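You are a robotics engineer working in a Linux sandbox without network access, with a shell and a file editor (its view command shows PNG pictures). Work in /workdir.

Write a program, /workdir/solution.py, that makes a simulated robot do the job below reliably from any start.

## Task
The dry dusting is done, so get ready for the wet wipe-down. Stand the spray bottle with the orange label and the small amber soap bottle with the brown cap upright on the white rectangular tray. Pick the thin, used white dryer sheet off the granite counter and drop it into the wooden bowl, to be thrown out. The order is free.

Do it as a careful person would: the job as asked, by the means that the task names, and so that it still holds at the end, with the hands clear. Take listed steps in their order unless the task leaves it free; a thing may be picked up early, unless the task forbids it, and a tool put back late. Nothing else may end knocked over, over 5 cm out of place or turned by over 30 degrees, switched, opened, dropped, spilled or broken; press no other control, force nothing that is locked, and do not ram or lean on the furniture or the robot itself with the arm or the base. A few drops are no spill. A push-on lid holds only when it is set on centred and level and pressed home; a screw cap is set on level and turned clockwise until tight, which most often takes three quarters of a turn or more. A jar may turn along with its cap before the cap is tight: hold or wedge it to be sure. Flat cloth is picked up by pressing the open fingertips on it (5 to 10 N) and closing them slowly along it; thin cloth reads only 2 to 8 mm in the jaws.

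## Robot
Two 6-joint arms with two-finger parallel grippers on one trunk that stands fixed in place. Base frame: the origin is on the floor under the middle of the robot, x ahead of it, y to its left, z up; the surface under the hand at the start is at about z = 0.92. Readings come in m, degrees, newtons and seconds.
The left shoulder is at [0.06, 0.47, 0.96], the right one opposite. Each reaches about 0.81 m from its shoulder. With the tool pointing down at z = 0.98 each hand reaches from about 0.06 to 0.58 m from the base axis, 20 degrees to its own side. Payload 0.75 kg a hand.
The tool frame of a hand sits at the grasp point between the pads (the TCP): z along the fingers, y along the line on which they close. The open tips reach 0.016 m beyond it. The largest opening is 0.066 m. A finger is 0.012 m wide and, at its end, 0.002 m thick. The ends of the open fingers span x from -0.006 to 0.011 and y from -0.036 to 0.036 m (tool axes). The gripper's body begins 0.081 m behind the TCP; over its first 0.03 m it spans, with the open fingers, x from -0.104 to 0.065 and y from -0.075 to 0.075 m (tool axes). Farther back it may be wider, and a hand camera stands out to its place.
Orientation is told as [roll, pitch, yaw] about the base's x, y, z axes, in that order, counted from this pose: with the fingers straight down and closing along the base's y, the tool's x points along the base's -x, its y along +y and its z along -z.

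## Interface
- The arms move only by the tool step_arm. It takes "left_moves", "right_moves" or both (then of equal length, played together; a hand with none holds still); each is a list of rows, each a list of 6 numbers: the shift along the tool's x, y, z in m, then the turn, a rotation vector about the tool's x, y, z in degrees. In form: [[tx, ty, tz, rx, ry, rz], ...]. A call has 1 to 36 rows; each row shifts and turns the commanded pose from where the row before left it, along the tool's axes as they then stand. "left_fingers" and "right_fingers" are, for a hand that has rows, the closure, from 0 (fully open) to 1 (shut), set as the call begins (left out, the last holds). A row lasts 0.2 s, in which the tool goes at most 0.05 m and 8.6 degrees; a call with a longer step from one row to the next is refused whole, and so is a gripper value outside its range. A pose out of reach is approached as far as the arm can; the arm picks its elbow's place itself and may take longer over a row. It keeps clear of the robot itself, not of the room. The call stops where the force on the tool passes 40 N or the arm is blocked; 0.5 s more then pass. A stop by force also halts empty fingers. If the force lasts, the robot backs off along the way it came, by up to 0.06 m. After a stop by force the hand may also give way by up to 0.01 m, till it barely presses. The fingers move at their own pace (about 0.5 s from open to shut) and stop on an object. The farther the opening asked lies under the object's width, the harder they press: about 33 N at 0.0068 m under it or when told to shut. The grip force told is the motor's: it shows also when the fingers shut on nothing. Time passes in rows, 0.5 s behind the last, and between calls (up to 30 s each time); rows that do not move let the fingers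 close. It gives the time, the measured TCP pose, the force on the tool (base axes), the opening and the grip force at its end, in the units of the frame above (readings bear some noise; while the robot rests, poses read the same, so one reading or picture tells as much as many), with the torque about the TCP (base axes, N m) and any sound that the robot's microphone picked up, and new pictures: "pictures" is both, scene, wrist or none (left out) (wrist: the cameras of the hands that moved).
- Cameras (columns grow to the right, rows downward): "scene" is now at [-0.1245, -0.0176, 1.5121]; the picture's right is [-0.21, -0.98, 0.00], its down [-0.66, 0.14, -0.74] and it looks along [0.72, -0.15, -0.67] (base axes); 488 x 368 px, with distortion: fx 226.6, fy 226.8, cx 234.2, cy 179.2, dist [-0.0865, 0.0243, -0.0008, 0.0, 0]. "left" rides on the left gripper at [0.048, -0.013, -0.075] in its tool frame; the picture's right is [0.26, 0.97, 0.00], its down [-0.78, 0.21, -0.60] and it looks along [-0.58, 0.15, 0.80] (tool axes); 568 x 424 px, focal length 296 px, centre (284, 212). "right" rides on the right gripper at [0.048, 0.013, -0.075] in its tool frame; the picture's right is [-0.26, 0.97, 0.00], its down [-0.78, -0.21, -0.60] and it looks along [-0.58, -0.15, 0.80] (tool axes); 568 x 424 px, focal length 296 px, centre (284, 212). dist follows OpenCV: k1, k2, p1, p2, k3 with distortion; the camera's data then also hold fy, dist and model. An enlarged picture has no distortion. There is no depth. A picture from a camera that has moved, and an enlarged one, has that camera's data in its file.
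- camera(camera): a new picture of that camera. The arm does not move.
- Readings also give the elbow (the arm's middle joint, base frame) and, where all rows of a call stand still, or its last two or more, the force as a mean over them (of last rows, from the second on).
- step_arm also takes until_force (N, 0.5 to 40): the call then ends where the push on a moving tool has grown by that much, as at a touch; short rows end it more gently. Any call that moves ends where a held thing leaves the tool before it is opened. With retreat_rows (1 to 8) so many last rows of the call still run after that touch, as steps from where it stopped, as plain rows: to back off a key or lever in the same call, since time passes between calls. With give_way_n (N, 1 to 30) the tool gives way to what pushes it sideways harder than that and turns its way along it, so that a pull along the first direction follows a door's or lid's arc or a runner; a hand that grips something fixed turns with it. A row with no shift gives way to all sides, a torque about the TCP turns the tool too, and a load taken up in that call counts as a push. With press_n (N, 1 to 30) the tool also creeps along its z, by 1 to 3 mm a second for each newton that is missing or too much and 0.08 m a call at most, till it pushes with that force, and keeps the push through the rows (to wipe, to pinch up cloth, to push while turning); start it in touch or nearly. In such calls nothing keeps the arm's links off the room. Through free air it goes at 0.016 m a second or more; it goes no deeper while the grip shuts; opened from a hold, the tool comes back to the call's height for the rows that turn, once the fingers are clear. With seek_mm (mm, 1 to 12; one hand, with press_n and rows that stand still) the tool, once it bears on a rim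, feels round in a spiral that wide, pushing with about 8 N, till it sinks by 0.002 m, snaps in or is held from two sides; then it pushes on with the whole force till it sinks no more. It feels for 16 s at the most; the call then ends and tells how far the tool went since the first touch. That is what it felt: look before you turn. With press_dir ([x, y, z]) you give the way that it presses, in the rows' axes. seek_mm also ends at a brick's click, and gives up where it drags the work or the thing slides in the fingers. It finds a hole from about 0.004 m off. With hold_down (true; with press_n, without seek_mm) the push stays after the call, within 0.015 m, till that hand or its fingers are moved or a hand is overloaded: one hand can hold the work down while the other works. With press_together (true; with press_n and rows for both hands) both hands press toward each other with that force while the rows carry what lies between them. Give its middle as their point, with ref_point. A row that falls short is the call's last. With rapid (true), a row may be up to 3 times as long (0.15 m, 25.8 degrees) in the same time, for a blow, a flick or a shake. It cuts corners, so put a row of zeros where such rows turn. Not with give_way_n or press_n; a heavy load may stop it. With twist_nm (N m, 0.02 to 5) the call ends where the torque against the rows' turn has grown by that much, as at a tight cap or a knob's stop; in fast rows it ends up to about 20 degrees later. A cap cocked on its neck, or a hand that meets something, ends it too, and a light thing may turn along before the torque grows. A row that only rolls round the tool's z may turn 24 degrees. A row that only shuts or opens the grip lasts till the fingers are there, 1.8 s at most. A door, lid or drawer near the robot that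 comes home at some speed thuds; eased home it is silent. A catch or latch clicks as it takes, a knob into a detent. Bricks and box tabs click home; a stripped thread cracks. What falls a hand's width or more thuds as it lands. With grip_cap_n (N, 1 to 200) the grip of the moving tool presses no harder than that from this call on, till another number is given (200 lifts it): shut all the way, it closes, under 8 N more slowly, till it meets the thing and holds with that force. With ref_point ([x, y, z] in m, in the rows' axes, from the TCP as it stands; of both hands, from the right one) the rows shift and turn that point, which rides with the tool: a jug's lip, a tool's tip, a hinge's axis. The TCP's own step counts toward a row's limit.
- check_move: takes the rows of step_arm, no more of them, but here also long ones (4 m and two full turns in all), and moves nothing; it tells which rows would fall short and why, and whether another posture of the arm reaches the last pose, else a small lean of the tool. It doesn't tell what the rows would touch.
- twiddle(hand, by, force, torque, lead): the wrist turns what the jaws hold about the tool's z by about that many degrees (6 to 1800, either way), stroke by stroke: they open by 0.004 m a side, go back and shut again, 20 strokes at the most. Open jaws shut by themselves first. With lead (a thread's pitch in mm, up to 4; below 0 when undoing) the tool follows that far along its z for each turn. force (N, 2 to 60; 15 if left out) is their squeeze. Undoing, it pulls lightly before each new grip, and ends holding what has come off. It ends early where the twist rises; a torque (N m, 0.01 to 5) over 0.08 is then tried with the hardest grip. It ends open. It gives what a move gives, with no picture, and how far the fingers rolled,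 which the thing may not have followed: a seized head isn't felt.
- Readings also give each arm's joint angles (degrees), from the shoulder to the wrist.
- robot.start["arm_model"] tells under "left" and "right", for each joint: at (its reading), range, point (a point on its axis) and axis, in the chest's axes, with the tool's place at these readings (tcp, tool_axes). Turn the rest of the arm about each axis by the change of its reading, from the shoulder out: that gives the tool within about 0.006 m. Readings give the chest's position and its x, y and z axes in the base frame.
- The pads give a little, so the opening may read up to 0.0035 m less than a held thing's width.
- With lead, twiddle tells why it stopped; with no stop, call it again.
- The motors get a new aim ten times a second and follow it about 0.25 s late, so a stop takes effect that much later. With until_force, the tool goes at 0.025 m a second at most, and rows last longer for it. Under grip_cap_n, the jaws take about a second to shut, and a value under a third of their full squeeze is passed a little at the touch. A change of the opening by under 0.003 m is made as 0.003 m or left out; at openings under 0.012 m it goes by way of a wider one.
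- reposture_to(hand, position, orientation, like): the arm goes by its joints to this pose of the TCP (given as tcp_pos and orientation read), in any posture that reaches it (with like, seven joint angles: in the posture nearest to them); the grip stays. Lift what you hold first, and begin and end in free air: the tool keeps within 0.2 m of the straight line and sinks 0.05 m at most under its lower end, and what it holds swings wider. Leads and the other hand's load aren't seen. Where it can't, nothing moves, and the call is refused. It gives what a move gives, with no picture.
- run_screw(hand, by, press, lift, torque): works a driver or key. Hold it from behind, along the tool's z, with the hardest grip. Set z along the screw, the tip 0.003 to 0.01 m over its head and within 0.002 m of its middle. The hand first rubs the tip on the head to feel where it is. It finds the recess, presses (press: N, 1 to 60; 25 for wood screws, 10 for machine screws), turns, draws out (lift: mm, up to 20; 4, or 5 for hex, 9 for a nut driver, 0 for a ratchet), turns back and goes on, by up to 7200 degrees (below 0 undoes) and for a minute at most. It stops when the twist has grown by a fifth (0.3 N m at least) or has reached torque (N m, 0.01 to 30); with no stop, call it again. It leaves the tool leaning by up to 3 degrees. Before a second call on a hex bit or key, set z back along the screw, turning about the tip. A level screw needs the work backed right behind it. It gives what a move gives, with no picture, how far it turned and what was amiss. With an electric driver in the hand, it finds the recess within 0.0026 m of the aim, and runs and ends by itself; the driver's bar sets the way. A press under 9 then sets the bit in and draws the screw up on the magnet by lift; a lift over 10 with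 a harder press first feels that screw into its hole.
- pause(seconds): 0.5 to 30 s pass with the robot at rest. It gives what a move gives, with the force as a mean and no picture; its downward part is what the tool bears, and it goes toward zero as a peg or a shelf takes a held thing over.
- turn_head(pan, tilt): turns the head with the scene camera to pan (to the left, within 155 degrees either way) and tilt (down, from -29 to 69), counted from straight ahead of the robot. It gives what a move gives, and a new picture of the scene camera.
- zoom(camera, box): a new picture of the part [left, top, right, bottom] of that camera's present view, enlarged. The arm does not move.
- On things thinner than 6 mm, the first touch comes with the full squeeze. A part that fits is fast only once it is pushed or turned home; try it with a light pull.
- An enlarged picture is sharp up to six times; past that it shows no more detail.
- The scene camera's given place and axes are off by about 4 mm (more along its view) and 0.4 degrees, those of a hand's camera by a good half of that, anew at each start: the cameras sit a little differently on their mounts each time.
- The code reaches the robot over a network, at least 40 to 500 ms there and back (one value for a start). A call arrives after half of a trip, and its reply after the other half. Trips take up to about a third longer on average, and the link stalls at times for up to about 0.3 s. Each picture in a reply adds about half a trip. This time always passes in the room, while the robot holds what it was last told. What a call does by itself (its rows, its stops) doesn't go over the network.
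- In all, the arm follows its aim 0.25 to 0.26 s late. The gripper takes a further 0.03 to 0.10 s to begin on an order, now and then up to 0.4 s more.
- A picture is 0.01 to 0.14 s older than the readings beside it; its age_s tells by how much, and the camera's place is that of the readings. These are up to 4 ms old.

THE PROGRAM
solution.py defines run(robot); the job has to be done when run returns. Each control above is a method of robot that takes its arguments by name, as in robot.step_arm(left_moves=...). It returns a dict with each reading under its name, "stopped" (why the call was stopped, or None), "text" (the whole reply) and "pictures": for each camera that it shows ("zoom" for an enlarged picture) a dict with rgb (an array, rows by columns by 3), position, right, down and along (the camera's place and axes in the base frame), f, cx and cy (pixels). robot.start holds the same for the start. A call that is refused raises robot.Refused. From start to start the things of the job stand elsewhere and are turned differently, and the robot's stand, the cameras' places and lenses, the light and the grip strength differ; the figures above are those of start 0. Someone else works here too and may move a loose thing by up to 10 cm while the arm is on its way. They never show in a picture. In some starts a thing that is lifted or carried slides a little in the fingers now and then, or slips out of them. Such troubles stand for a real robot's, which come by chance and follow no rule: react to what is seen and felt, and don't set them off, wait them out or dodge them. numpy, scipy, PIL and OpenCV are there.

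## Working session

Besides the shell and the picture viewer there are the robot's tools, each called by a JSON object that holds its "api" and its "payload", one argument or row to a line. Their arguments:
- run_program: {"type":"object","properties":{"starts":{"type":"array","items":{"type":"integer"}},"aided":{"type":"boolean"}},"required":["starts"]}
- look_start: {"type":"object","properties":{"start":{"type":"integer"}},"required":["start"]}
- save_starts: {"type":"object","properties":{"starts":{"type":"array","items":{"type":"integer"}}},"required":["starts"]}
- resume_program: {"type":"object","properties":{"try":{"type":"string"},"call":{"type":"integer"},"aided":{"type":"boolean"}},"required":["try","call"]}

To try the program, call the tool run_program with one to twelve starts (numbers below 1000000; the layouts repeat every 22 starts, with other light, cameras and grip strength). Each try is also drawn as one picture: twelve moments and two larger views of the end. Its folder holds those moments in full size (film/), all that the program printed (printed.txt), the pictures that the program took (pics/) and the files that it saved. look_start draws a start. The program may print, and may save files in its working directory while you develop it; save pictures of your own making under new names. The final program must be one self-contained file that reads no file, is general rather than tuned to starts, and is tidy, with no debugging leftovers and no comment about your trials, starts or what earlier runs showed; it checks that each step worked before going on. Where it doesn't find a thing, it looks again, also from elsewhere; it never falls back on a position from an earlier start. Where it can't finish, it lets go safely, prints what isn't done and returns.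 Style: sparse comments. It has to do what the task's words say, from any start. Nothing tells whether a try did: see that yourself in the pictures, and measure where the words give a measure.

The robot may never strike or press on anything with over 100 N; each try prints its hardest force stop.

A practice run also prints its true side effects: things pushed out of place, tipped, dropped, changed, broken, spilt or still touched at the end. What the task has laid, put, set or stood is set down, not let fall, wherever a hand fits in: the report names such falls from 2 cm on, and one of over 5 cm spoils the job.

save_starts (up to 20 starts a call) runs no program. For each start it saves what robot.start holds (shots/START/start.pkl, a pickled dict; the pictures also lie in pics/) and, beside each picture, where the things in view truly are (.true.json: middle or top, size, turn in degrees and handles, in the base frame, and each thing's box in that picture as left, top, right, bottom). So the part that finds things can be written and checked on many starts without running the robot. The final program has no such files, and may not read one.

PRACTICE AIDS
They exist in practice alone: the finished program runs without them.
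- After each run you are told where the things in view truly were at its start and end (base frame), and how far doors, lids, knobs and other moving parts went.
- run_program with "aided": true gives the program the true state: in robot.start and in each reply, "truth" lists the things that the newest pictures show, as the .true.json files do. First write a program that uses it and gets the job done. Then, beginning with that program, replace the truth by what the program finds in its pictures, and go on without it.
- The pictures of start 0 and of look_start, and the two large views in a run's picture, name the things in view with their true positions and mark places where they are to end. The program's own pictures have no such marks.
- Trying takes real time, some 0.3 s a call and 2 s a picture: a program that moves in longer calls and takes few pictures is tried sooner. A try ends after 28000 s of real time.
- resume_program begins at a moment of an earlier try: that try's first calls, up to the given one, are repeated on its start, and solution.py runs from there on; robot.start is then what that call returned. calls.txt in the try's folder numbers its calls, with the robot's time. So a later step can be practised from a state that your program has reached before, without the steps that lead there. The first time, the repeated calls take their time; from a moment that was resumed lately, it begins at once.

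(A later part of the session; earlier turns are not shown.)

View /workdir/pics/a.png

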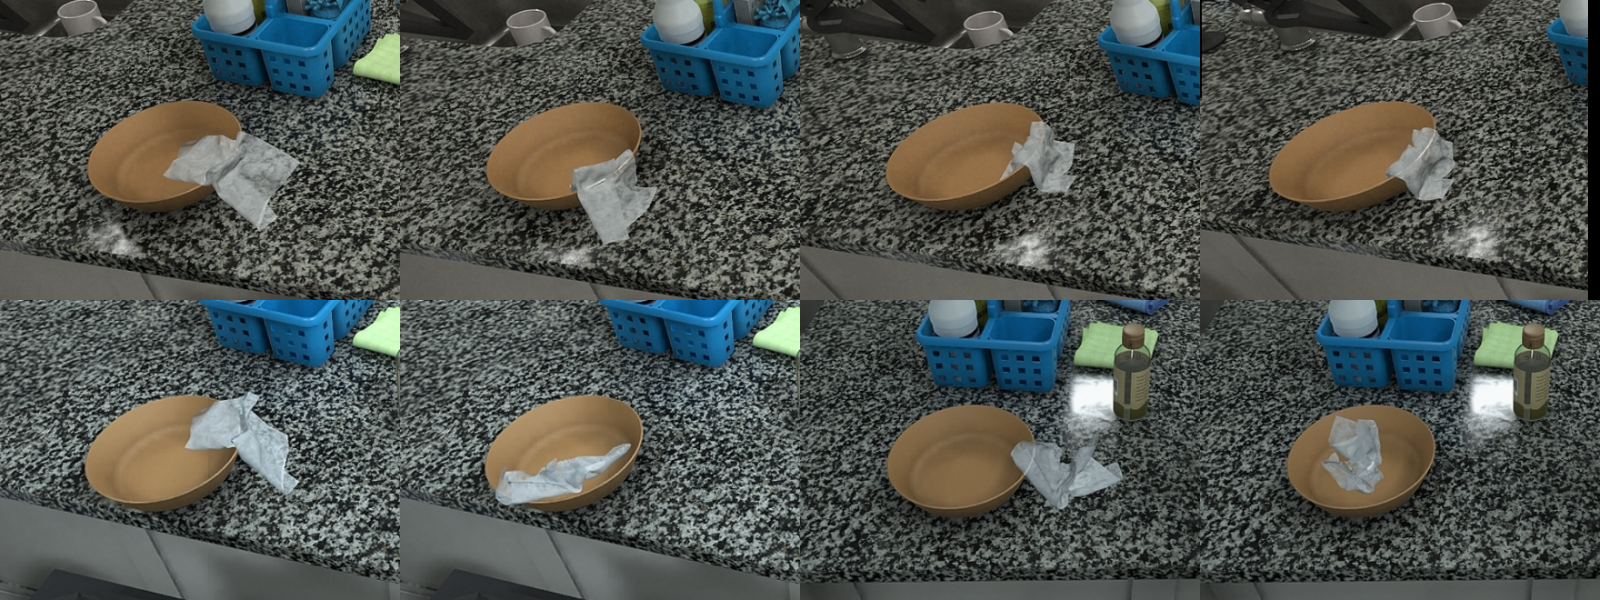

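```bash
cd /workdir; ls dev; wc -l dev/p*.py; cat dev/build.sh dev/mk.sh; cat dev/p1_geom.py dev/p2_view.py
```

```text
base0.py
build.sh
dbg.py
fing.pkl
lib.py
mk.sh
mont.py
p1_geom.py
p2_view.py
p2b_find.py
p3_arm.py
p4_plan.py
p5_job.py
sheetdrop.py
show.py
src.py
sum.py
t1.py
t10.py
t11.py
t12.py
t13.py
t14.py
t15.py
t16.py
t2.py
t20.py
t21.py
t22.py
t23.py
t24.py
t25.py
t26.py
t27.py
t28.py
t29.py
t3.py
t30.py
t31.py
t4.py
t5.py
t6.py
t7.py
t8.py
t9.py
topple.py
  116 dev/p1_geom.py
  180 dev/p2_view.py
  383 dev/p2b_find.py
  157 dev/p3_arm.py
  282 dev/p4_plan.py
  446 dev/p5_job.py
 1564 total
#!/bin/sh
cd /workdir
cat dev/p1_geom.py dev/p2_view.py dev/p2b_find.py dev/p3_arm.py dev/p4_plan.py dev/p5_job.py > dev/src.py
cp dev/src.py solution.py
[ "$1" = dbg ] && cat dev/dbg.py >> solution.py
python3 -m py_compile solution.py
#!/bin/sh
# mk.sh hookfile 'extra line'
cd /workdir/dev && ./build.sh dbg && cat $1 >> ../solution.py && echo "$2" >> ../solution.py && python3 -m py_compile ../solution.py
"""Stands the spray bottle and the soap bottle on the tray and puts the dryer sheet in the bowl.

All places are in the frame of the scene camera. A hand finds its true pose in that frame by
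matching the granite's speckle in its own picture against the scene camera's.
"""
from copy import copy
from dataclasses import dataclass, replace

import cv2
import numpy as np
from scipy.optimize import least_squares
from scipy.spatial import cKDTree
from scipy.spatial.distance import cdist
from scipy.spatial.transform import Rotation

COUNTER = 0.92
UP = np.array([0.0, 0.0, 1.0])
FINGERS_DOWN = np.diag([-1.0, 1.0, -1.0])


class Trouble(Exception):
    """A step did not work; the job goes on from a fresh look."""


def unit(v):
    return v / np.maximum(np.linalg.norm(v, axis=-1, keepdims=True), 1e-9)


def dot(a, b):
    return np.sum(a * b, axis=-1)


def level(angle):
    return np.stack([np.cos(angle), np.sin(angle), np.zeros_like(angle)], axis=-1)


def bearing(v):
    return np.arctan2(v[..., 1], v[..., 0])


def turn(rotvec):
    return Rotation.from_rotvec(rotvec).as_matrix()


def rotvec(matrix):
    return Rotation.from_matrix(matrix).as_rotvec()


def onto(a, b):
    """The smallest rotation that takes one direction to another."""
    axis = np.cross(a, b)
    return turn(unit(axis) * np.arctan2(np.linalg.norm(axis), dot(a, b)))


def apart(a, b):
    return np.linalg.norm(a[..., :2] - b[..., :2], axis=-1)


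def tool_axes(heading, dip):
    """Fingers pointing along a heading and dipping below level (radians), closing level."""
    return turn(UP * heading) @ turn([0.0, dip - np.pi / 2, 0.0]) @ FINGERS_DOWN


def grid(*axes):
    return np.stack(np.meshgrid(*axes, indexing="ij"), axis=-1).reshape(-1, len(axes))


@dataclass
class Pose:
    """Place and axes of a tool, or a stack of them."""
    p: np.ndarray
    R: np.ndarray

    def shifted(self, by):
        return Pose(self.p + by, self.R)

    def backed(self, distance):
        return self.shifted(-distance * self.R[..., 2])

    def __getitem__(self, i):
        return Pose(self.p[i], self.R[i])


TOOL = Pose(np.zeros(3), np.eye(3))


def stack(poses):
    return Pose(np.concatenate([q.p.reshape(-1, 3) for q in poses]),
                np.concatenate([q.R.reshape(-1, 3, 3) for q in poses]))


def steps_between(a, b, step, step_deg):
    angle = np.degrees(np.linalg.norm(rotvec(a.R.T @ b.R)))
    return int(np.ceil(max(np.linalg.norm(b.p - a.p) / step, angle / step_deg, 1.0)))


def line(a, b, step=0.01):
    n = steps_between(a, b, step, 2.0)
    t = np.linspace(0.0, 1.0, n + 1)[:, None]
    return Pose(a.p + t * (b.p - a.p), a.R @ turn(t * rotvec(a.R.T @ b.R)))


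def climb(score, start, steps, rounds):
    """Pattern search for the parameters with the best score."""
    best, steps = np.array(start, float), np.array(steps, float)
    moves = grid(*[[0, -1, 1, -2, 2] if len(best) < 4 else [0, -1, 1]] * len(best))
    for _ in range(rounds):
        for _ in range(8):
            tried = best + moves * steps
            winner = int(np.argmax(score(tried)))
            best = tried[winner]
            if winner == 0:
                break
        steps = steps / 2
    return best


def blur(image, sigma):
    return cv2.GaussianBlur(image, (0, 0), sigma)


def lookup(image, pixels, outside=0.0):
    """The image's values at pixels given in an array of any shape."""
    flat = np.clip(pixels, -9, 9000).astype(np.float32).reshape(-1, 2)
    padded = np.resize(flat, (len(flat) // 1000 + 1, 1000, 2))
    values = cv2.remap(image, padded, None, cv2.INTER_LINEAR, borderValue=(outside,) * 4)
    return values.reshape(-1, *image.shape[2:])[:len(flat)].reshape(pixels.shape[:-1] + image.shape[2:])


class View:
    """A picture with its pinhole camera, its colour maps and the distance to known things in it."""

    def __init__(self, picture):
        self.rgb = np.ascontiguousarray(picture["rgb"])
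        self.eye = np.array(picture["position"], float)
        self.axes = turn(rotvec(np.array([picture[k] for k in ("right", "down", "along")], float).T))
        self.f, self.centre = picture["f"], np.array([picture["cx"], picture["cy"]])
        self.free = np.full(self.rgb.shape[:2], 9.0, np.float32)
        self.maps = {}

    @classmethod
    def stitched(cls, tiles, f=650.0):
        low = np.min([-np.array([t["cx"], t["cy"]]) / t["f"] for t in tiles], axis=0)
        high = np.max([(t["rgb"].shape[1::-1] - np.array([t["cx"], t["cy"]])) / t["f"] for t in tiles], axis=0)
        width, height = (int(n) for n in (high - low) * f)
        canvas = np.zeros((height, width, 4), np.uint8)
        for t in tiles:
            k = f / t["f"]
            warp = np.array([[k, 0, -low[0] * f - k * t["cx"]], [0, k, -low[1] * f - k * t["cy"]]])
            cv2.warpAffine(cv2.cvtColor(t["rgb"], cv2.COLOR_RGB2RGBA), warp, (width, height), canvas,
                           cv2.INTER_LINEAR, cv2.BORDER_TRANSPARENT)
        view = cls({**tiles[0], "rgb": canvas[..., :3], "f": f, "cx": -low[0] * f, "cy": -low[1] * f})
        view.free[canvas[..., 3] == 0] = 0.0
        return view

    def project(self, points):
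        local = (points - self.eye) @ self.axes
        return self.centre + self.f * local[..., :2] / np.maximum(local[..., 2:], 1e-4)

    def sample(self, image, points, outside=0.0):
        return lookup(image, self.project(points), outside)

    def seen(self, colour, points):
        """A colour's rating at these points, and whether each is in sight."""
        pixels = self.project(points)
        in_sight = lookup(self.free, pixels) > np.linalg.norm(points - self.eye, axis=-1)
        return lookup(self.maps[colour], pixels), in_sight

    def move(self, pivot, shift, rotation):
        self.eye = pivot + shift + rotation @ (self.eye - pivot)
        self.axes = rotation @ self.axes

    def cover_hull(self, points):
        if ((points - self.eye) @ self.axes[:, 2]).min() > 0.0:
            hull = cv2.convexHull(np.clip(self.project(points), -5000, 5000).astype(np.int32))
            self.free = cv2.fillConvexPoly(self.free.copy(), hull, 0.0)

    def cover_balls(self, balls):
        depths = (balls[:, :3] - self.eye) @ self.axes[:, 2]
        distances = np.linalg.norm(balls[:, :3] - self.eye, axis=1)
        layer = np.full_like(self.free, 9.0)
        for i in np.argsort(-distances):
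            if depths[i] > 0.4 * distances[i]:
                column, row = self.project(balls[i, :3])
                radius = self.f * balls[i, 3] * np.sqrt(distances[i] / depths[i]) / depths[i]
                cv2.circle(layer, (int(column), int(row)), int(radius) + 1, float(distances[i]), -1)
        self.free = np.minimum(self.free, layer)


class Chart:
    """A grid of points on a level plane, for seeing it from straight above."""

    def __init__(self, low, high, cell, z=COUNTER):
        self.low, self.cell, self.z = np.array(low[:2], float), cell, z
        xs, ys = (np.arange(low[i], high[i], cell) for i in (0, 1))
        self.points = grid(xs, ys, [z]).reshape(len(xs), len(ys), 3)

    def at(self, columns_rows):
        xy = self.low + self.cell * np.asarray(columns_rows, float)[..., ::-1]
        return np.concatenate([xy, np.full_like(xy[..., :1], self.z)], axis=-1)


def speckles(view, chart):
    """Places and descriptors of the granite's flecks."""
    grey = view.sample(cv2.cvtColor(view.rgb, cv2.COLOR_RGB2GRAY).astype(np.float32), chart.points)
    detail = blur(grey, 1.0) - blur(grey, 8.0)
    even = np.clip(128 + 55 * detail / np.sqrt(blur(detail ** 2, 8.0) + 16), 0, 255).astype(np.uint8)
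    sift = cv2.SIFT_create(contrastThreshold=0.03)
    keys = list({k.pt: k for k in sift.detect(even)}.values())
    for key in keys:
        key.angle = 0
    keys, descriptors = sift.compute(even, keys)
    return chart.at(np.array([k.pt for k in keys]).reshape(-1, 2)), descriptors


class Granite:
    """The counter's pattern as the scene camera sees it."""

    def __init__(self, view):
        self.view = view
        self.points, self.descriptors = speckles(view, Chart((0.2, -0.8), (1.05, 0.85), 0.0015))

    def match(self, view):
        """The same flecks as another view and the scene camera place them, or None."""
        middle = view.eye + 0.3 * level(bearing(view.axes[:, 2]))
        points, descriptors = speckles(view, Chart(middle - 0.34, middle + 0.34, 0.0015))
        near = np.abs(self.points - middle)[:, :2].max(axis=1) < 0.44
        if len(points) < 30 or near.sum() < 30:
            return None
        known = self.points[near]
        gate = np.uint8(cdist(points, known) < 0.11)
        pairs = cv2.BFMatcher().knnMatch(descriptors, self.descriptors[near], 2, mask=gate)
        good = [p[0] for p in pairs if len(p) == 2 and p[0].distance < 0.85 * p[1].distance]
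        if len(good) < 30:
            return None
        seen, known = points[[m.queryIdx for m in good]], known[[m.trainIdx for m in good]]
        _, agree = cv2.findHomography(seen[:, :2], known[:, :2], cv2.RANSAC, 0.003, maxIters=5000)
        if agree is None or agree.sum() < 30:
            return None
        return seen[agree.ravel() > 0], known[agree.ravel() > 0]

    def align(self, hands, scene_too=False):
        """Shift and turn (six numbers) of the scene camera and of each hand that make the flecks meet.
        A hand is given as (view, its tool point, matched flecks)."""
        scene = self.view

        def landed(view, pivot, points, fix):
            rotation = turn(fix[3:])
            eye, rays = pivot + fix[:3] + rotation @ (view.eye - pivot), (points - view.eye) @ rotation.T
            return (eye + rays * (COUNTER - eye[2]) / rays[:, 2:])[:, :2]

        def fixes_of(x):
            return (x if scene_too else np.r_[np.zeros(6), x]).reshape(-1, 6)

        def misfit(x):
            fixes = fixes_of(x)
            millimetre = 0.001 * (1 + fixes[0, 2] / (scene.eye[2] - COUNTER))
            terms = [fixes[0] / np.repeat([0.005, 0.007], 3)]
            for (view, pivot, (seen, known)), fix in zip(hands, fixes[1:]):
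                gap = landed(view, pivot, seen, fix) - landed(scene, scene.eye, known, fixes[0])
                terms += [np.arcsinh(gap.ravel() / millimetre), fix / np.repeat([0.005, 0.05], 3)]
            return np.concatenate(terms)

        return fixes_of(least_squares(misfit, np.zeros(6 * (len(hands) + scene_too)), x_scale=0.01).x)


# One open finger's outline in the tool's axes: lower edge, tip, upper edge.
FINGER = np.array([[0.0163, 0.0585, -0.029], [0.008, 0.0338, 0.0177], [-0.0013, 0.033, 0.016], [-0.0196, 0.0384, -0.031]])
MIRROR = np.array([1.0, -1.0, 1.0])
WIDEST = 0.066


def mount_error(view, tool):
    """How far a hand camera sits off its given place (tool axes), from where its open fingers show."""
    grey = blur(view.rgb.astype(np.float32).mean(axis=2), 1.0) + 8
    edges = FINGER[:-1, None] + np.linspace(0.05, 0.95, 20)[:, None] * np.diff(FINGER, axis=0)[:, None]

    def score(shifts, width):
        total = -0.5 * np.linalg.norm(shifts, axis=1)
        for side, sign in ((edges, 1), (edges * MIRROR, -1)):
            pixels = view.project(tool.p + (side - shifts[:, None, None]) @ tool.R.T)
            out = sign * width * unit(pixels[:, :, -1:] - pixels[:, :, :1])[..., ::-1] * [-1, 1]
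            ratio = lookup(grey, pixels + out, 50.0) / lookup(grey, pixels - out, 50.0)
            total = total + np.clip(np.log(ratio), -0.7, 0.7).mean(axis=(1, 2))
        return total

    shifts = grid(*[np.linspace(-0.008, 0.008, 9)] * 3)
    return climb(lambda s: score(s, 2.0), shifts[np.argmax(score(shifts, 5.0))], [0.001] * 3, 3)


def cover_fingers(view, tool, opening):
    outline = np.concatenate([FINGER, FINGER[[0, 3]] + 0.75 * (FINGER[[0, 3]] - FINGER[[1, 2]])])
    outline = outline - [0, (WIDEST - opening) / 2 + 0.001, 0]
    for side in (outline, outline * MIRROR):
        view.cover_hull(tool.p + side @ tool.R.T)
```

```bash
cd /workdir; cat dev/p2b_find.py
```

```text
def ramp(x, zero, one):
    return np.clip((x - zero) / (one - zero), 0.0, 1.0)


def disc(radius):
    return cv2.getStructuringElement(cv2.MORPH_ELLIPSE, (2 * radius + 1,) * 2)


def granite_colour(view, flecks):
    return np.nanmedian(view.sample(blur(view.rgb.astype(np.float32), 5), flecks, np.nan), axis=0)


def classify(view, grey):
    """Rates each pixel for the colours of the job, taking the granite's colour as neutral."""
    rgb = blur(view.rgb.astype(np.float32), 0.9) / grey
    light = rgb.mean(axis=2)
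    a, b = ((rgb[..., i] - rgb[..., i + 1]) / (light + 0.05) for i in (0, 1))
    hue, strength = np.degrees(np.arctan2(b, a)), np.hypot(a, b)

    def tint(low, high, least):
        return ramp(hue, low - 4, low + 4) * ramp(hue, high + 4, high - 4) * ramp(strength, 0.6 * least, least)

    plain = cv2.morphologyEx(light, cv2.MORPH_OPEN, disc(4))
    neutral = ramp(strength, 0.2, 0.13)
    pale = ramp(plain, 1.15, 1.45) * neutral
    warmth = blur(a + b, 1.5)
    grain = cv2.medianBlur(np.uint8(np.clip(255 * (cv2.dilate(light, disc(3)) - cv2.erode(light, disc(3))), 0, 255)), 15)
    smooth = cv2.dilate(ramp(grain, 130.0, 95.0), disc(5))
    maps = {"red": tint(-5, 25, 0.26), "brown": tint(27, 54, 0.27), "tan": tint(54, 97, 0.18),
            "black": ramp(cv2.dilate(light, disc(1)), 0.65, 0.4),
            "dark": ramp(cv2.morphologyEx(light, cv2.MORPH_CLOSE, disc(4)), 1.05, 0.75) * ramp(strength, 0.25, 0.15),
            "white": ramp(plain, 0.65, 1.0) * neutral * ramp(warmth, 0.04, -0.005),
            "bright": ramp(plain, 1.35, 1.65), "pale": pale * smooth, "tray": pale * smooth * ramp(warmth, -0.05, -0.015),
            "glare": ramp(light / np.percentile(blur(light, 2.5), 99.95), 0.92, 0.97),
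            "granite": cv2.morphologyEx(ramp(grain, 45.0, 80.0) * ramp(blur(strength, 3), 0.2, 0.12), cv2.MORPH_OPEN, disc(9)),
            "floor": cv2.morphologyEx(tint(35, 75, 0.17) * ramp(light, 0.8, 0.65), cv2.MORPH_OPEN, disc(8))}
    view.maps = {name: image.astype(np.float32) for name, image in maps.items()}


def tally(view, colour, inside, outside):
    """Per candidate: the colour summed inside its outline, the share in sight there, and the same outside."""
    sums = []
    for points in (inside, outside):
        values, in_sight = view.seen(colour, points)
        sums += [(values * in_sight).mean(axis=1), in_sight.mean(axis=1)]
    return np.array(sums)


def contrast(tallies, weight=1.0):
    inside, share, outside, outside_share = np.sum(tallies, axis=0)
    return inside / np.maximum(share, 0.3) - weight * outside / np.maximum(outside_share, 0.3), share


def ball_chain(a, b, radius, count):
    return np.c_[np.linspace(a, b, count), np.full(count, radius)]


@dataclass
class Tray:
    middle: np.ndarray
    yaw: float
    score: float = 0.0
    HALF = np.array([0.13, 0.085])
    TOP = COUNTER + 0.039

    def beyond(self, points):
        """How far these places lie outside the tray's edges, along and across it."""
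        return np.abs((points[..., :2] - self.middle[:2]) @ turn(UP * self.yaw)[:2, :2]) - self.HALF

    def margin(self, points):
        return -self.beyond(points).max(axis=-1)

    def spot(self, along, across):
        return self.middle + along * level(self.yaw) + across * level(self.yaw + np.pi / 2)

    def outline(self):
        top = np.array([self.spot(*((self.HALF + 0.01) * signs)) for signs in grid([-1, 1], [-1, 1])])
        return np.concatenate([top, top - 0.025 * UP])


def find_tray(views, known=None):
    """The tray, if it is seen. A known one is kept unless another place near it fits clearly better."""
    t = np.linspace(-0.92, 0.92, 14)
    edge = np.concatenate([np.c_[t * 0 + s, t] for s in (-1, 1)] + [np.c_[t, t * 0 + s] for s in (-1, 1)])
    field = grid(t[::3], t[::3]) * 0.8

    def score(params, margin):
        middles = np.c_[params[:, :2], np.full(len(params), Tray.TOP)][:, None]
        frames = np.stack([level(params[:, 2]), level(params[:, 2] + np.pi / 2)], axis=1)
        out, tallies = np.trunc(edge) @ frames, []
        for view in views:
            rim = middles + (edge * Tray.HALF) @ frames
            rim[..., 2] -= 0.005 * (dot(view.eye - rim, out) > 0)
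            inside = np.concatenate([rim - margin * out, middles + (field * Tray.HALF) @ frames], axis=1)
            tallies.append(tally(view, "tray", inside, rim + margin * out))
        return contrast(tallies)[0]

    low, high = ((0.25, -0.6), (0.75, 0.6)) if known is None else (known.middle - 0.13, known.middle + 0.13)
    spots = Chart(low, high, 0.012, Tray.TOP).points.reshape(-1, 3)
    likely = blur(np.maximum(views[0].maps["tray"], views[0].free < 9), 15)
    spots = spots[views[0].sample(likely, spots) > 0.4]
    if not len(spots):
        return known
    params = np.concatenate([spots * [1, 1, 0] + UP * yaw for yaw in np.radians(np.arange(-90, 90, 10))])
    best = params[np.argmax(score(params, 0.015))]
    for margin in (0.008, 0.003):
        best = climb(lambda p: score(p, margin), best, [margin / 2, margin / 2, 4 * margin], 2)
    tray = Tray(np.r_[best[:2], Tray.TOP], best[2], float(score(best[None], 0.008)[0]))
    needed = 0.5 if known is None else max(0.62, score(np.r_[known.middle[:2], known.yaw][None], 0.008)[0] + 0.15)
    return tray if tray.score > needed else known


@dataclass
class Bowl:
    middle: np.ndarray
    score: float = 0.0
    RADIUS = 0.094
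    RIM = COUNTER + 0.052

    def ring(self, radius, drop=0.0):
        return self.middle - drop * UP + radius * level(np.linspace(-np.pi, np.pi, 32, endpoint=False))

    def balls(self):
        return np.c_[np.concatenate([self.ring(0.092, 0.006), self.ring(0.08, 0.03)]), np.full(64, 0.009)]

    def frames(self, points, eye):
        """Whether each point is seen through the bowl's opening."""
        return apart(eye + (points - eye) * (self.RIM - eye[2]) / (points[..., 2:] - eye[2]), self.middle) < self.RADIUS


def find_bowl(view, near=None):
    """The bowl, by the outline of its rim."""
    def score(params, margin):
        middles = np.c_[params, np.full(len(params), Bowl.RIM)][:, None]
        away = bearing(middles - view.eye)
        ring, far = level(away + np.linspace(-np.pi, np.pi, 41)[1:]), level(away + np.linspace(-2.1, 2.1, 30))
        return contrast([tally(view, "brown", middles + (Bowl.RADIUS - margin) * ring,
                               middles + (Bowl.RADIUS + margin) * far)])[0]

    low, high = ((0.2, -0.6), (0.75, 0.75)) if near is None else (near - 0.14, near + 0.14)
    params = Chart(low, high, 0.01).points.reshape(-1, 3)[:, :2]
    best = climb(lambda p: score(p, 0.004), params[np.argmax(score(params, 0.012))], [0.004, 0.004], 3)
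    bowl = Bowl(np.r_[best, Bowl.RIM], float(score(best[None], 0.008)[0]))
    return bowl if bowl.score > 0.5 else None


@dataclass(frozen=True)
class Kind:
    """Shape and colours of a bottle, by height over its foot. A band is (colour, from, to, how much
    of it has that colour). The best grip height and the best dip of the fingers come first."""
    name: str
    profile: tuple
    bands: tuple
    grips: tuple
    dips: tuple
    has_nozzle: bool = False

    @property
    def height(self):
        return self.profile[-1][0]

    def radius(self, height):
        return np.interp(height, *np.transpose(self.profile))


SPRAY = Kind("spray bottle",
             ((0, .032), (.11, .032), (.122, .026), (.135, .02), (.146, .018), (.16, .019), (.168, .0172),
              (.186, .0172), (.19, .013), (.223, .013)),
             (("red", .056, .097, .65), ("white", .097, .167, .9), ("black", .168, .186, .7), ("brown", .012, .056, .65)),
             grips=(0.147,), dips=(38, 30, 22), has_nozzle=True)
SOAP = Kind("soap bottle",
            ((0, .026), (.105, .026), (.122, .014), (.127, .0152), (.15, .0152)),
            (("tan", .008, .097, .75), ("brown", .127, .15, .9)),
            grips=(0.078, 0.035), dips=(44, 36, 29, 22))


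@dataclass(eq=False)
class Bottle:
    kind: Kind
    foot: np.ndarray
    axis: np.ndarray
    nozzle: np.ndarray = None
    score: float = 0.0

    @property
    def upright(self):
        return self.axis[2] > 0.9

    def at(self, height):
        return self.foot + np.multiply.outer(height, self.axis)

    def balls(self):
        heights = np.arange(0.02, self.kind.height - 0.005, 0.012)
        balls = [np.c_[self.at(heights), self.kind.radius(heights)]]
        if self.nozzle is not None:
            balls += [ball_chain(self.at(0.211) - 0.012 * self.nozzle, self.at(0.211) + 0.036 * self.nozzle, 0.012, 5),
                      ball_chain(self.at(0.195) + 0.025 * self.nozzle, self.at(0.168) + 0.033 * self.nozzle, 0.006, 4)]
        return np.concatenate(balls)

    def moved(self, old, new):
        """The bottle as it goes along with a tool from one pose to another."""
        rotation = new.R @ old.R.T
        return replace(self, foot=new.p + rotation @ (self.foot - old.p), axis=rotation @ self.axis,
                       nozzle=None if self.nozzle is None else rotation @ self.nozzle)


def band_tally(view, kind, band, feet, axes, margin):
    colour, low, high, _ = band
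    to_eye = view.eye - (feet + axes * (low + high) / 2)
    side = unit(np.cross(axes, to_eye))
    front = np.cross(side, axes)
    widen = 1 / np.sqrt(1 - (kind.radius((low + high) / 2) / np.maximum(dot(to_eye, front), 0.05)) ** 2)
    frame = np.stack([axes, side * widen[:, None], front], axis=1)
    heights, arc = np.linspace(low + margin, high - margin, 8), np.linspace(-0.8, 0.8, 7)

    def outline(grow):
        flanks = [np.c_[heights, sign * (kind.radius(heights) + grow), 0 * heights] for sign in (-1, 1)]
        ends = [np.c_[0 * arc + end, arc * r, np.sqrt(1 - arc ** 2) * r]
                for end, r in ((low - grow, kind.radius(low)), (high + grow, kind.radius(high)))]
        return np.concatenate(flanks + ends)

    inside, outside = (feet[:, None] + outline(grow) @ frame for grow in (-margin, margin))
    if high == kind.height:
        from_top = dot(view.eye - feet, axes) > high
        outside[from_top, -len(arc):] = (feet[:, None] + (outline(margin)[-len(arc):] * [1, 1, -1]) @ frame)[from_top]
    return tally(view, colour, inside, outside)


def likeness(views, kind, feet, axes, margin):
    """From 0 to 1, how well the colour bands of each candidate fit. Two bands must be in sight."""
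    marks, weights = [], []
    for band in kind.bands:
        mark, share = contrast([band_tally(view, kind, band, feet, axes, margin) for view in views], 0.7)
        marks.append(np.log(np.maximum(mark / band[3], 0.0) + 0.1))
        weights.append(ramp(share, 0.1, 0.4))
    total = np.sum(weights, axis=0)
    return (np.exp(np.sum(np.multiply(marks, weights), axis=0) / np.maximum(total, 0.1)) - 0.1) * ramp(total, 1.0, 1.9)


def glimpse(views, kind, feet, axes):
    """A quick rating by the colour at the middle of each band."""
    rating = 0.0
    for colour, low, high, _ in kind.bands:
        seen = [view.seen(colour, feet + (low + high) / 2 * axes) for view in views]
        rating = rating + (0.1 + sum(value * ok for value, ok in seen)) / (0.3 + sum(ok for _, ok in seen))
    return rating


def find_bottle(views, kind, tray, near=None, reach=0.13, lying=False):
    """The bottle that best fits the pictures, in the whole work area or near a place, or None."""
    middle, body = kind.height / 2, kind.radius(0)

    def posed(params, floor):
        spots = np.c_[params[:, :2], np.full(len(params), floor)]
        if not lying:
            return spots, np.broadcast_to(UP, spots.shape)
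        rise, slope = params[:, 3:].T[..., None] if params.shape[1] > 3 else (0.0, 0.0)
        axes = unit(level(params[:, 2]) + slope * UP)
        return spots + (body + rise) * UP - middle * axes, axes

    low, high = ((0.2, -0.65), (0.85, 0.7)) if near is None else (near - reach, near + reach)
    area, found = Chart(low, high, 0.006).points.reshape(-1, 3) * [1, 1, 0], []
    for floor in (COUNTER, Tray.TOP):
        params = area
        if tray is not None:
            margin = tray.margin(area)
            params = area[margin < (0.05 if lying else -0.015)] if floor == COUNTER else area[margin > -0.1 * lying]
        if lying:
            params = np.concatenate([params + UP * angle for angle in np.radians(np.arange(0, 360, 10))])
        else:
            params = params[:, :2]
        params = params[np.argsort(-glimpse(views, kind, *posed(params, floor)))[:1500]]
        if not len(params):
            continue
        best = params[np.argmax(likeness(views, kind, *posed(params, floor), 0.005))]
        for margin, step in ((0.004, 0.003), (0.002, 0.001)):
            best = climb(lambda p: likeness(views, kind, *posed(p, floor), margin), best,
                         [step, step, 12 * step][:len(best)], 2)
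        if lying:
            best = climb(lambda p: likeness(views, kind, *posed(p, floor), 0.003) - np.abs(p[:, 3:]) @ [2.0, 0.2],
                         [*best, 0.0, 0.0], [0.003, 0.003, 0.03, 0.003, 0.04], 2)
        feet, axes = posed(best[None], floor)
        found.append(Bottle(kind, feet[0], axes[0].copy(), score=float(likeness(views, kind, feet, axes, 0.004)[0])))
    return max((b for b in found if b.score > 0.1), key=lambda b: b.score, default=None)


def nozzle_way(views, bottle):
    """The way in which the sprayer points: the one whose outline takes in the most dark."""
    ways = turn(np.radians(np.arange(0, 360, 10))[:, None] * bottle.axis) @ unit(np.cross(bottle.axis, [0.3, 0.2, 1.0]))
    head, fits = bottle.at(0.195), np.zeros(len(ways))
    for view in views:
        side = unit(np.cross(head - view.eye, bottle.axis))
        points = head + grid(*[np.linspace(-0.055, 0.055, 45)] * 2) @ [side, unit(np.cross(side, head - view.eye))]
        dark, in_sight = view.seen("dark", points)
        rays = unit(points - view.eye)
        for i, way in enumerate(ways):
            balls = replace(bottle, nozzle=way).balls()
            off_ray = np.linalg.norm(np.cross(balls[:, None, :3] - view.eye, rays), axis=-1)
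            fits[i] += np.sum((dark - 0.45) * in_sight * (off_ray < 0.85 * balls[:, 3:]).any(axis=0))
    return ways[np.argmax(fits)]


def fit_held(views, bottle, tool):
    """The bottle as it now sits in the fingers, where it may have slid and swung."""
    kind, across = bottle.kind, tool.R[:, 1]
    ahead, pivot = np.cross(across, bottle.axis), dot(tool.p - bottle.foot, bottle.axis)

    def posed(params):
        slide, swing, forward, lean, aside = params.T[..., None]
        axes = unit(bottle.axis + np.tan(swing) * ahead + lean * across)
        return bottle.at(pivot) + forward * ahead + aside * across - (pivot + slide) * axes, axes

    def score(params, margin):
        return likeness(views, kind, *posed(params), margin) - np.abs(params) @ [1.5, 0.3, 6.0, 0.5, 4.0]

    params = grid(np.arange(-0.012, 0.07, 0.004), np.radians(np.arange(-32, 33, 4)), np.arange(-0.012, 0.013, 0.004), [0], [0])
    starts = [np.zeros(5)] + [some[np.argmax(score(some, 0.004))] for some in (params, params[params[:, 1] == 0])]
    fits = np.array([climb(lambda p: score(p, 0.003), start, [0.002, 0.03, 0.002, 0.02, 0.002], 3) for start in starts])
    best = fits[np.argmax(score(fits, 0.003))]
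    feet, axes = posed(best[None])
    nozzle = None if bottle.nozzle is None else unit(bottle.nozzle - axes[0] * dot(bottle.nozzle, axes[0]))
    return Bottle(kind, feet[0], axes[0], nozzle, float(likeness(views, kind, feet, axes, 0.004)[0]))


@dataclass
class Sheet:
    """The sheet's points as they show on the counter's level, and which of them are in the bowl."""
    points: np.ndarray
    in_bowl: np.ndarray

    @property
    def middle(self):
        mean = self.points.mean(axis=0)
        along = (self.points - mean) @ self.lengthwise
        return mean * [1, 1, 0] + COUNTER * UP + (along.min() + along.max()) / 2 * self.lengthwise

    @property
    def lengthwise(self):
        return np.r_[np.linalg.eigh(np.cov(self.points[:, :2].T))[1][:, 1], 0.0]


def paleness(views, points):
    """How pale the first view sees these points. Where it may be dazzled, a second view must agree."""
    ratings = []
    for view in views:
        pale, in_sight = view.seen("pale", points)
        ratings.append((pale * in_sight, view.sample(cv2.dilate(view.maps["glare"], disc(12)), points) > 0.5))
    (pale, dazzled), *others = ratings
    second = np.max([0 * pale] + [rating * ~shiny for rating, shiny in others], axis=0)
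    return np.where(dazzled, np.minimum(pale, second), pale)


def find_sheet(views, bowl):
    """The pale, smooth patch that is no known thing and is brightest and largest, or lies in the bowl."""
    chart = Chart((0.2, -0.55), (0.78, 0.75), 0.003, COUNTER + 0.006)
    in_bowl = np.zeros(chart.points.shape[:2], bool) if bowl is None else bowl.frames(chart.points, views[0].eye)
    mask = cv2.morphologyEx(np.uint8(paleness(views, chart.points) > 0.5), cv2.MORPH_OPEN, disc(2))
    worth = np.where(in_bowl, 2.0, views[0].sample(views[0].maps["bright"], chart.points))
    count, labels = cv2.connectedComponents(cv2.dilate(mask, disc(2)))
    patches = [(labels == label) & (mask > 0) for label in range(1, count)]
    patches = [patch for patch in patches if not (patch[-2:].any() or patch[:, :2].any())
               and worth[patch].sum() * chart.cell ** 2 > 0.002 and patch.sum() * chart.cell ** 2 < 0.034]
    best = max(patches, key=lambda patch: worth[patch].sum(), default=None)
    return None if best is None else Sheet(chart.points[best], in_bowl[best])


def find_clutter(views):
    """Balls that fill what stands on the counter unexplained: the columns through which no view sees granite."""
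    scene, chart = views[0], Chart((0.3, -0.8), (0.95, 0.85), 0.02)
    explained = np.maximum.reduce([cv2.dilate(scene.maps["glare"], disc(14)), cv2.dilate(scene.maps["floor"], disc(4)),
                                   cv2.dilate(np.float32(scene.free < 9), disc(6))])
    solid = scene.sample(explained, chart.points + 0.02 * UP, 1.0) < 0.5
    levels, heights = np.arange(0.02, 0.28, 0.02), np.zeros(solid.shape, np.float32)
    for height in levels:
        for view in views:
            solid &= view.sample(view.maps["granite"], chart.points + height * UP) < 0.5
        heights[solid] = height
    tall = cv2.morphologyEx(np.uint8(heights > 0.07), cv2.MORPH_OPEN, np.ones((2, 2), np.uint8))
    heights = cv2.dilate(heights, disc(3)) * cv2.dilate(tall, disc(1))
    points = np.concatenate([chart.points[heights > height - 0.03] + height * UP for height in levels[1:]])
    return np.c_[points, np.full(len(points), 0.014)]
```

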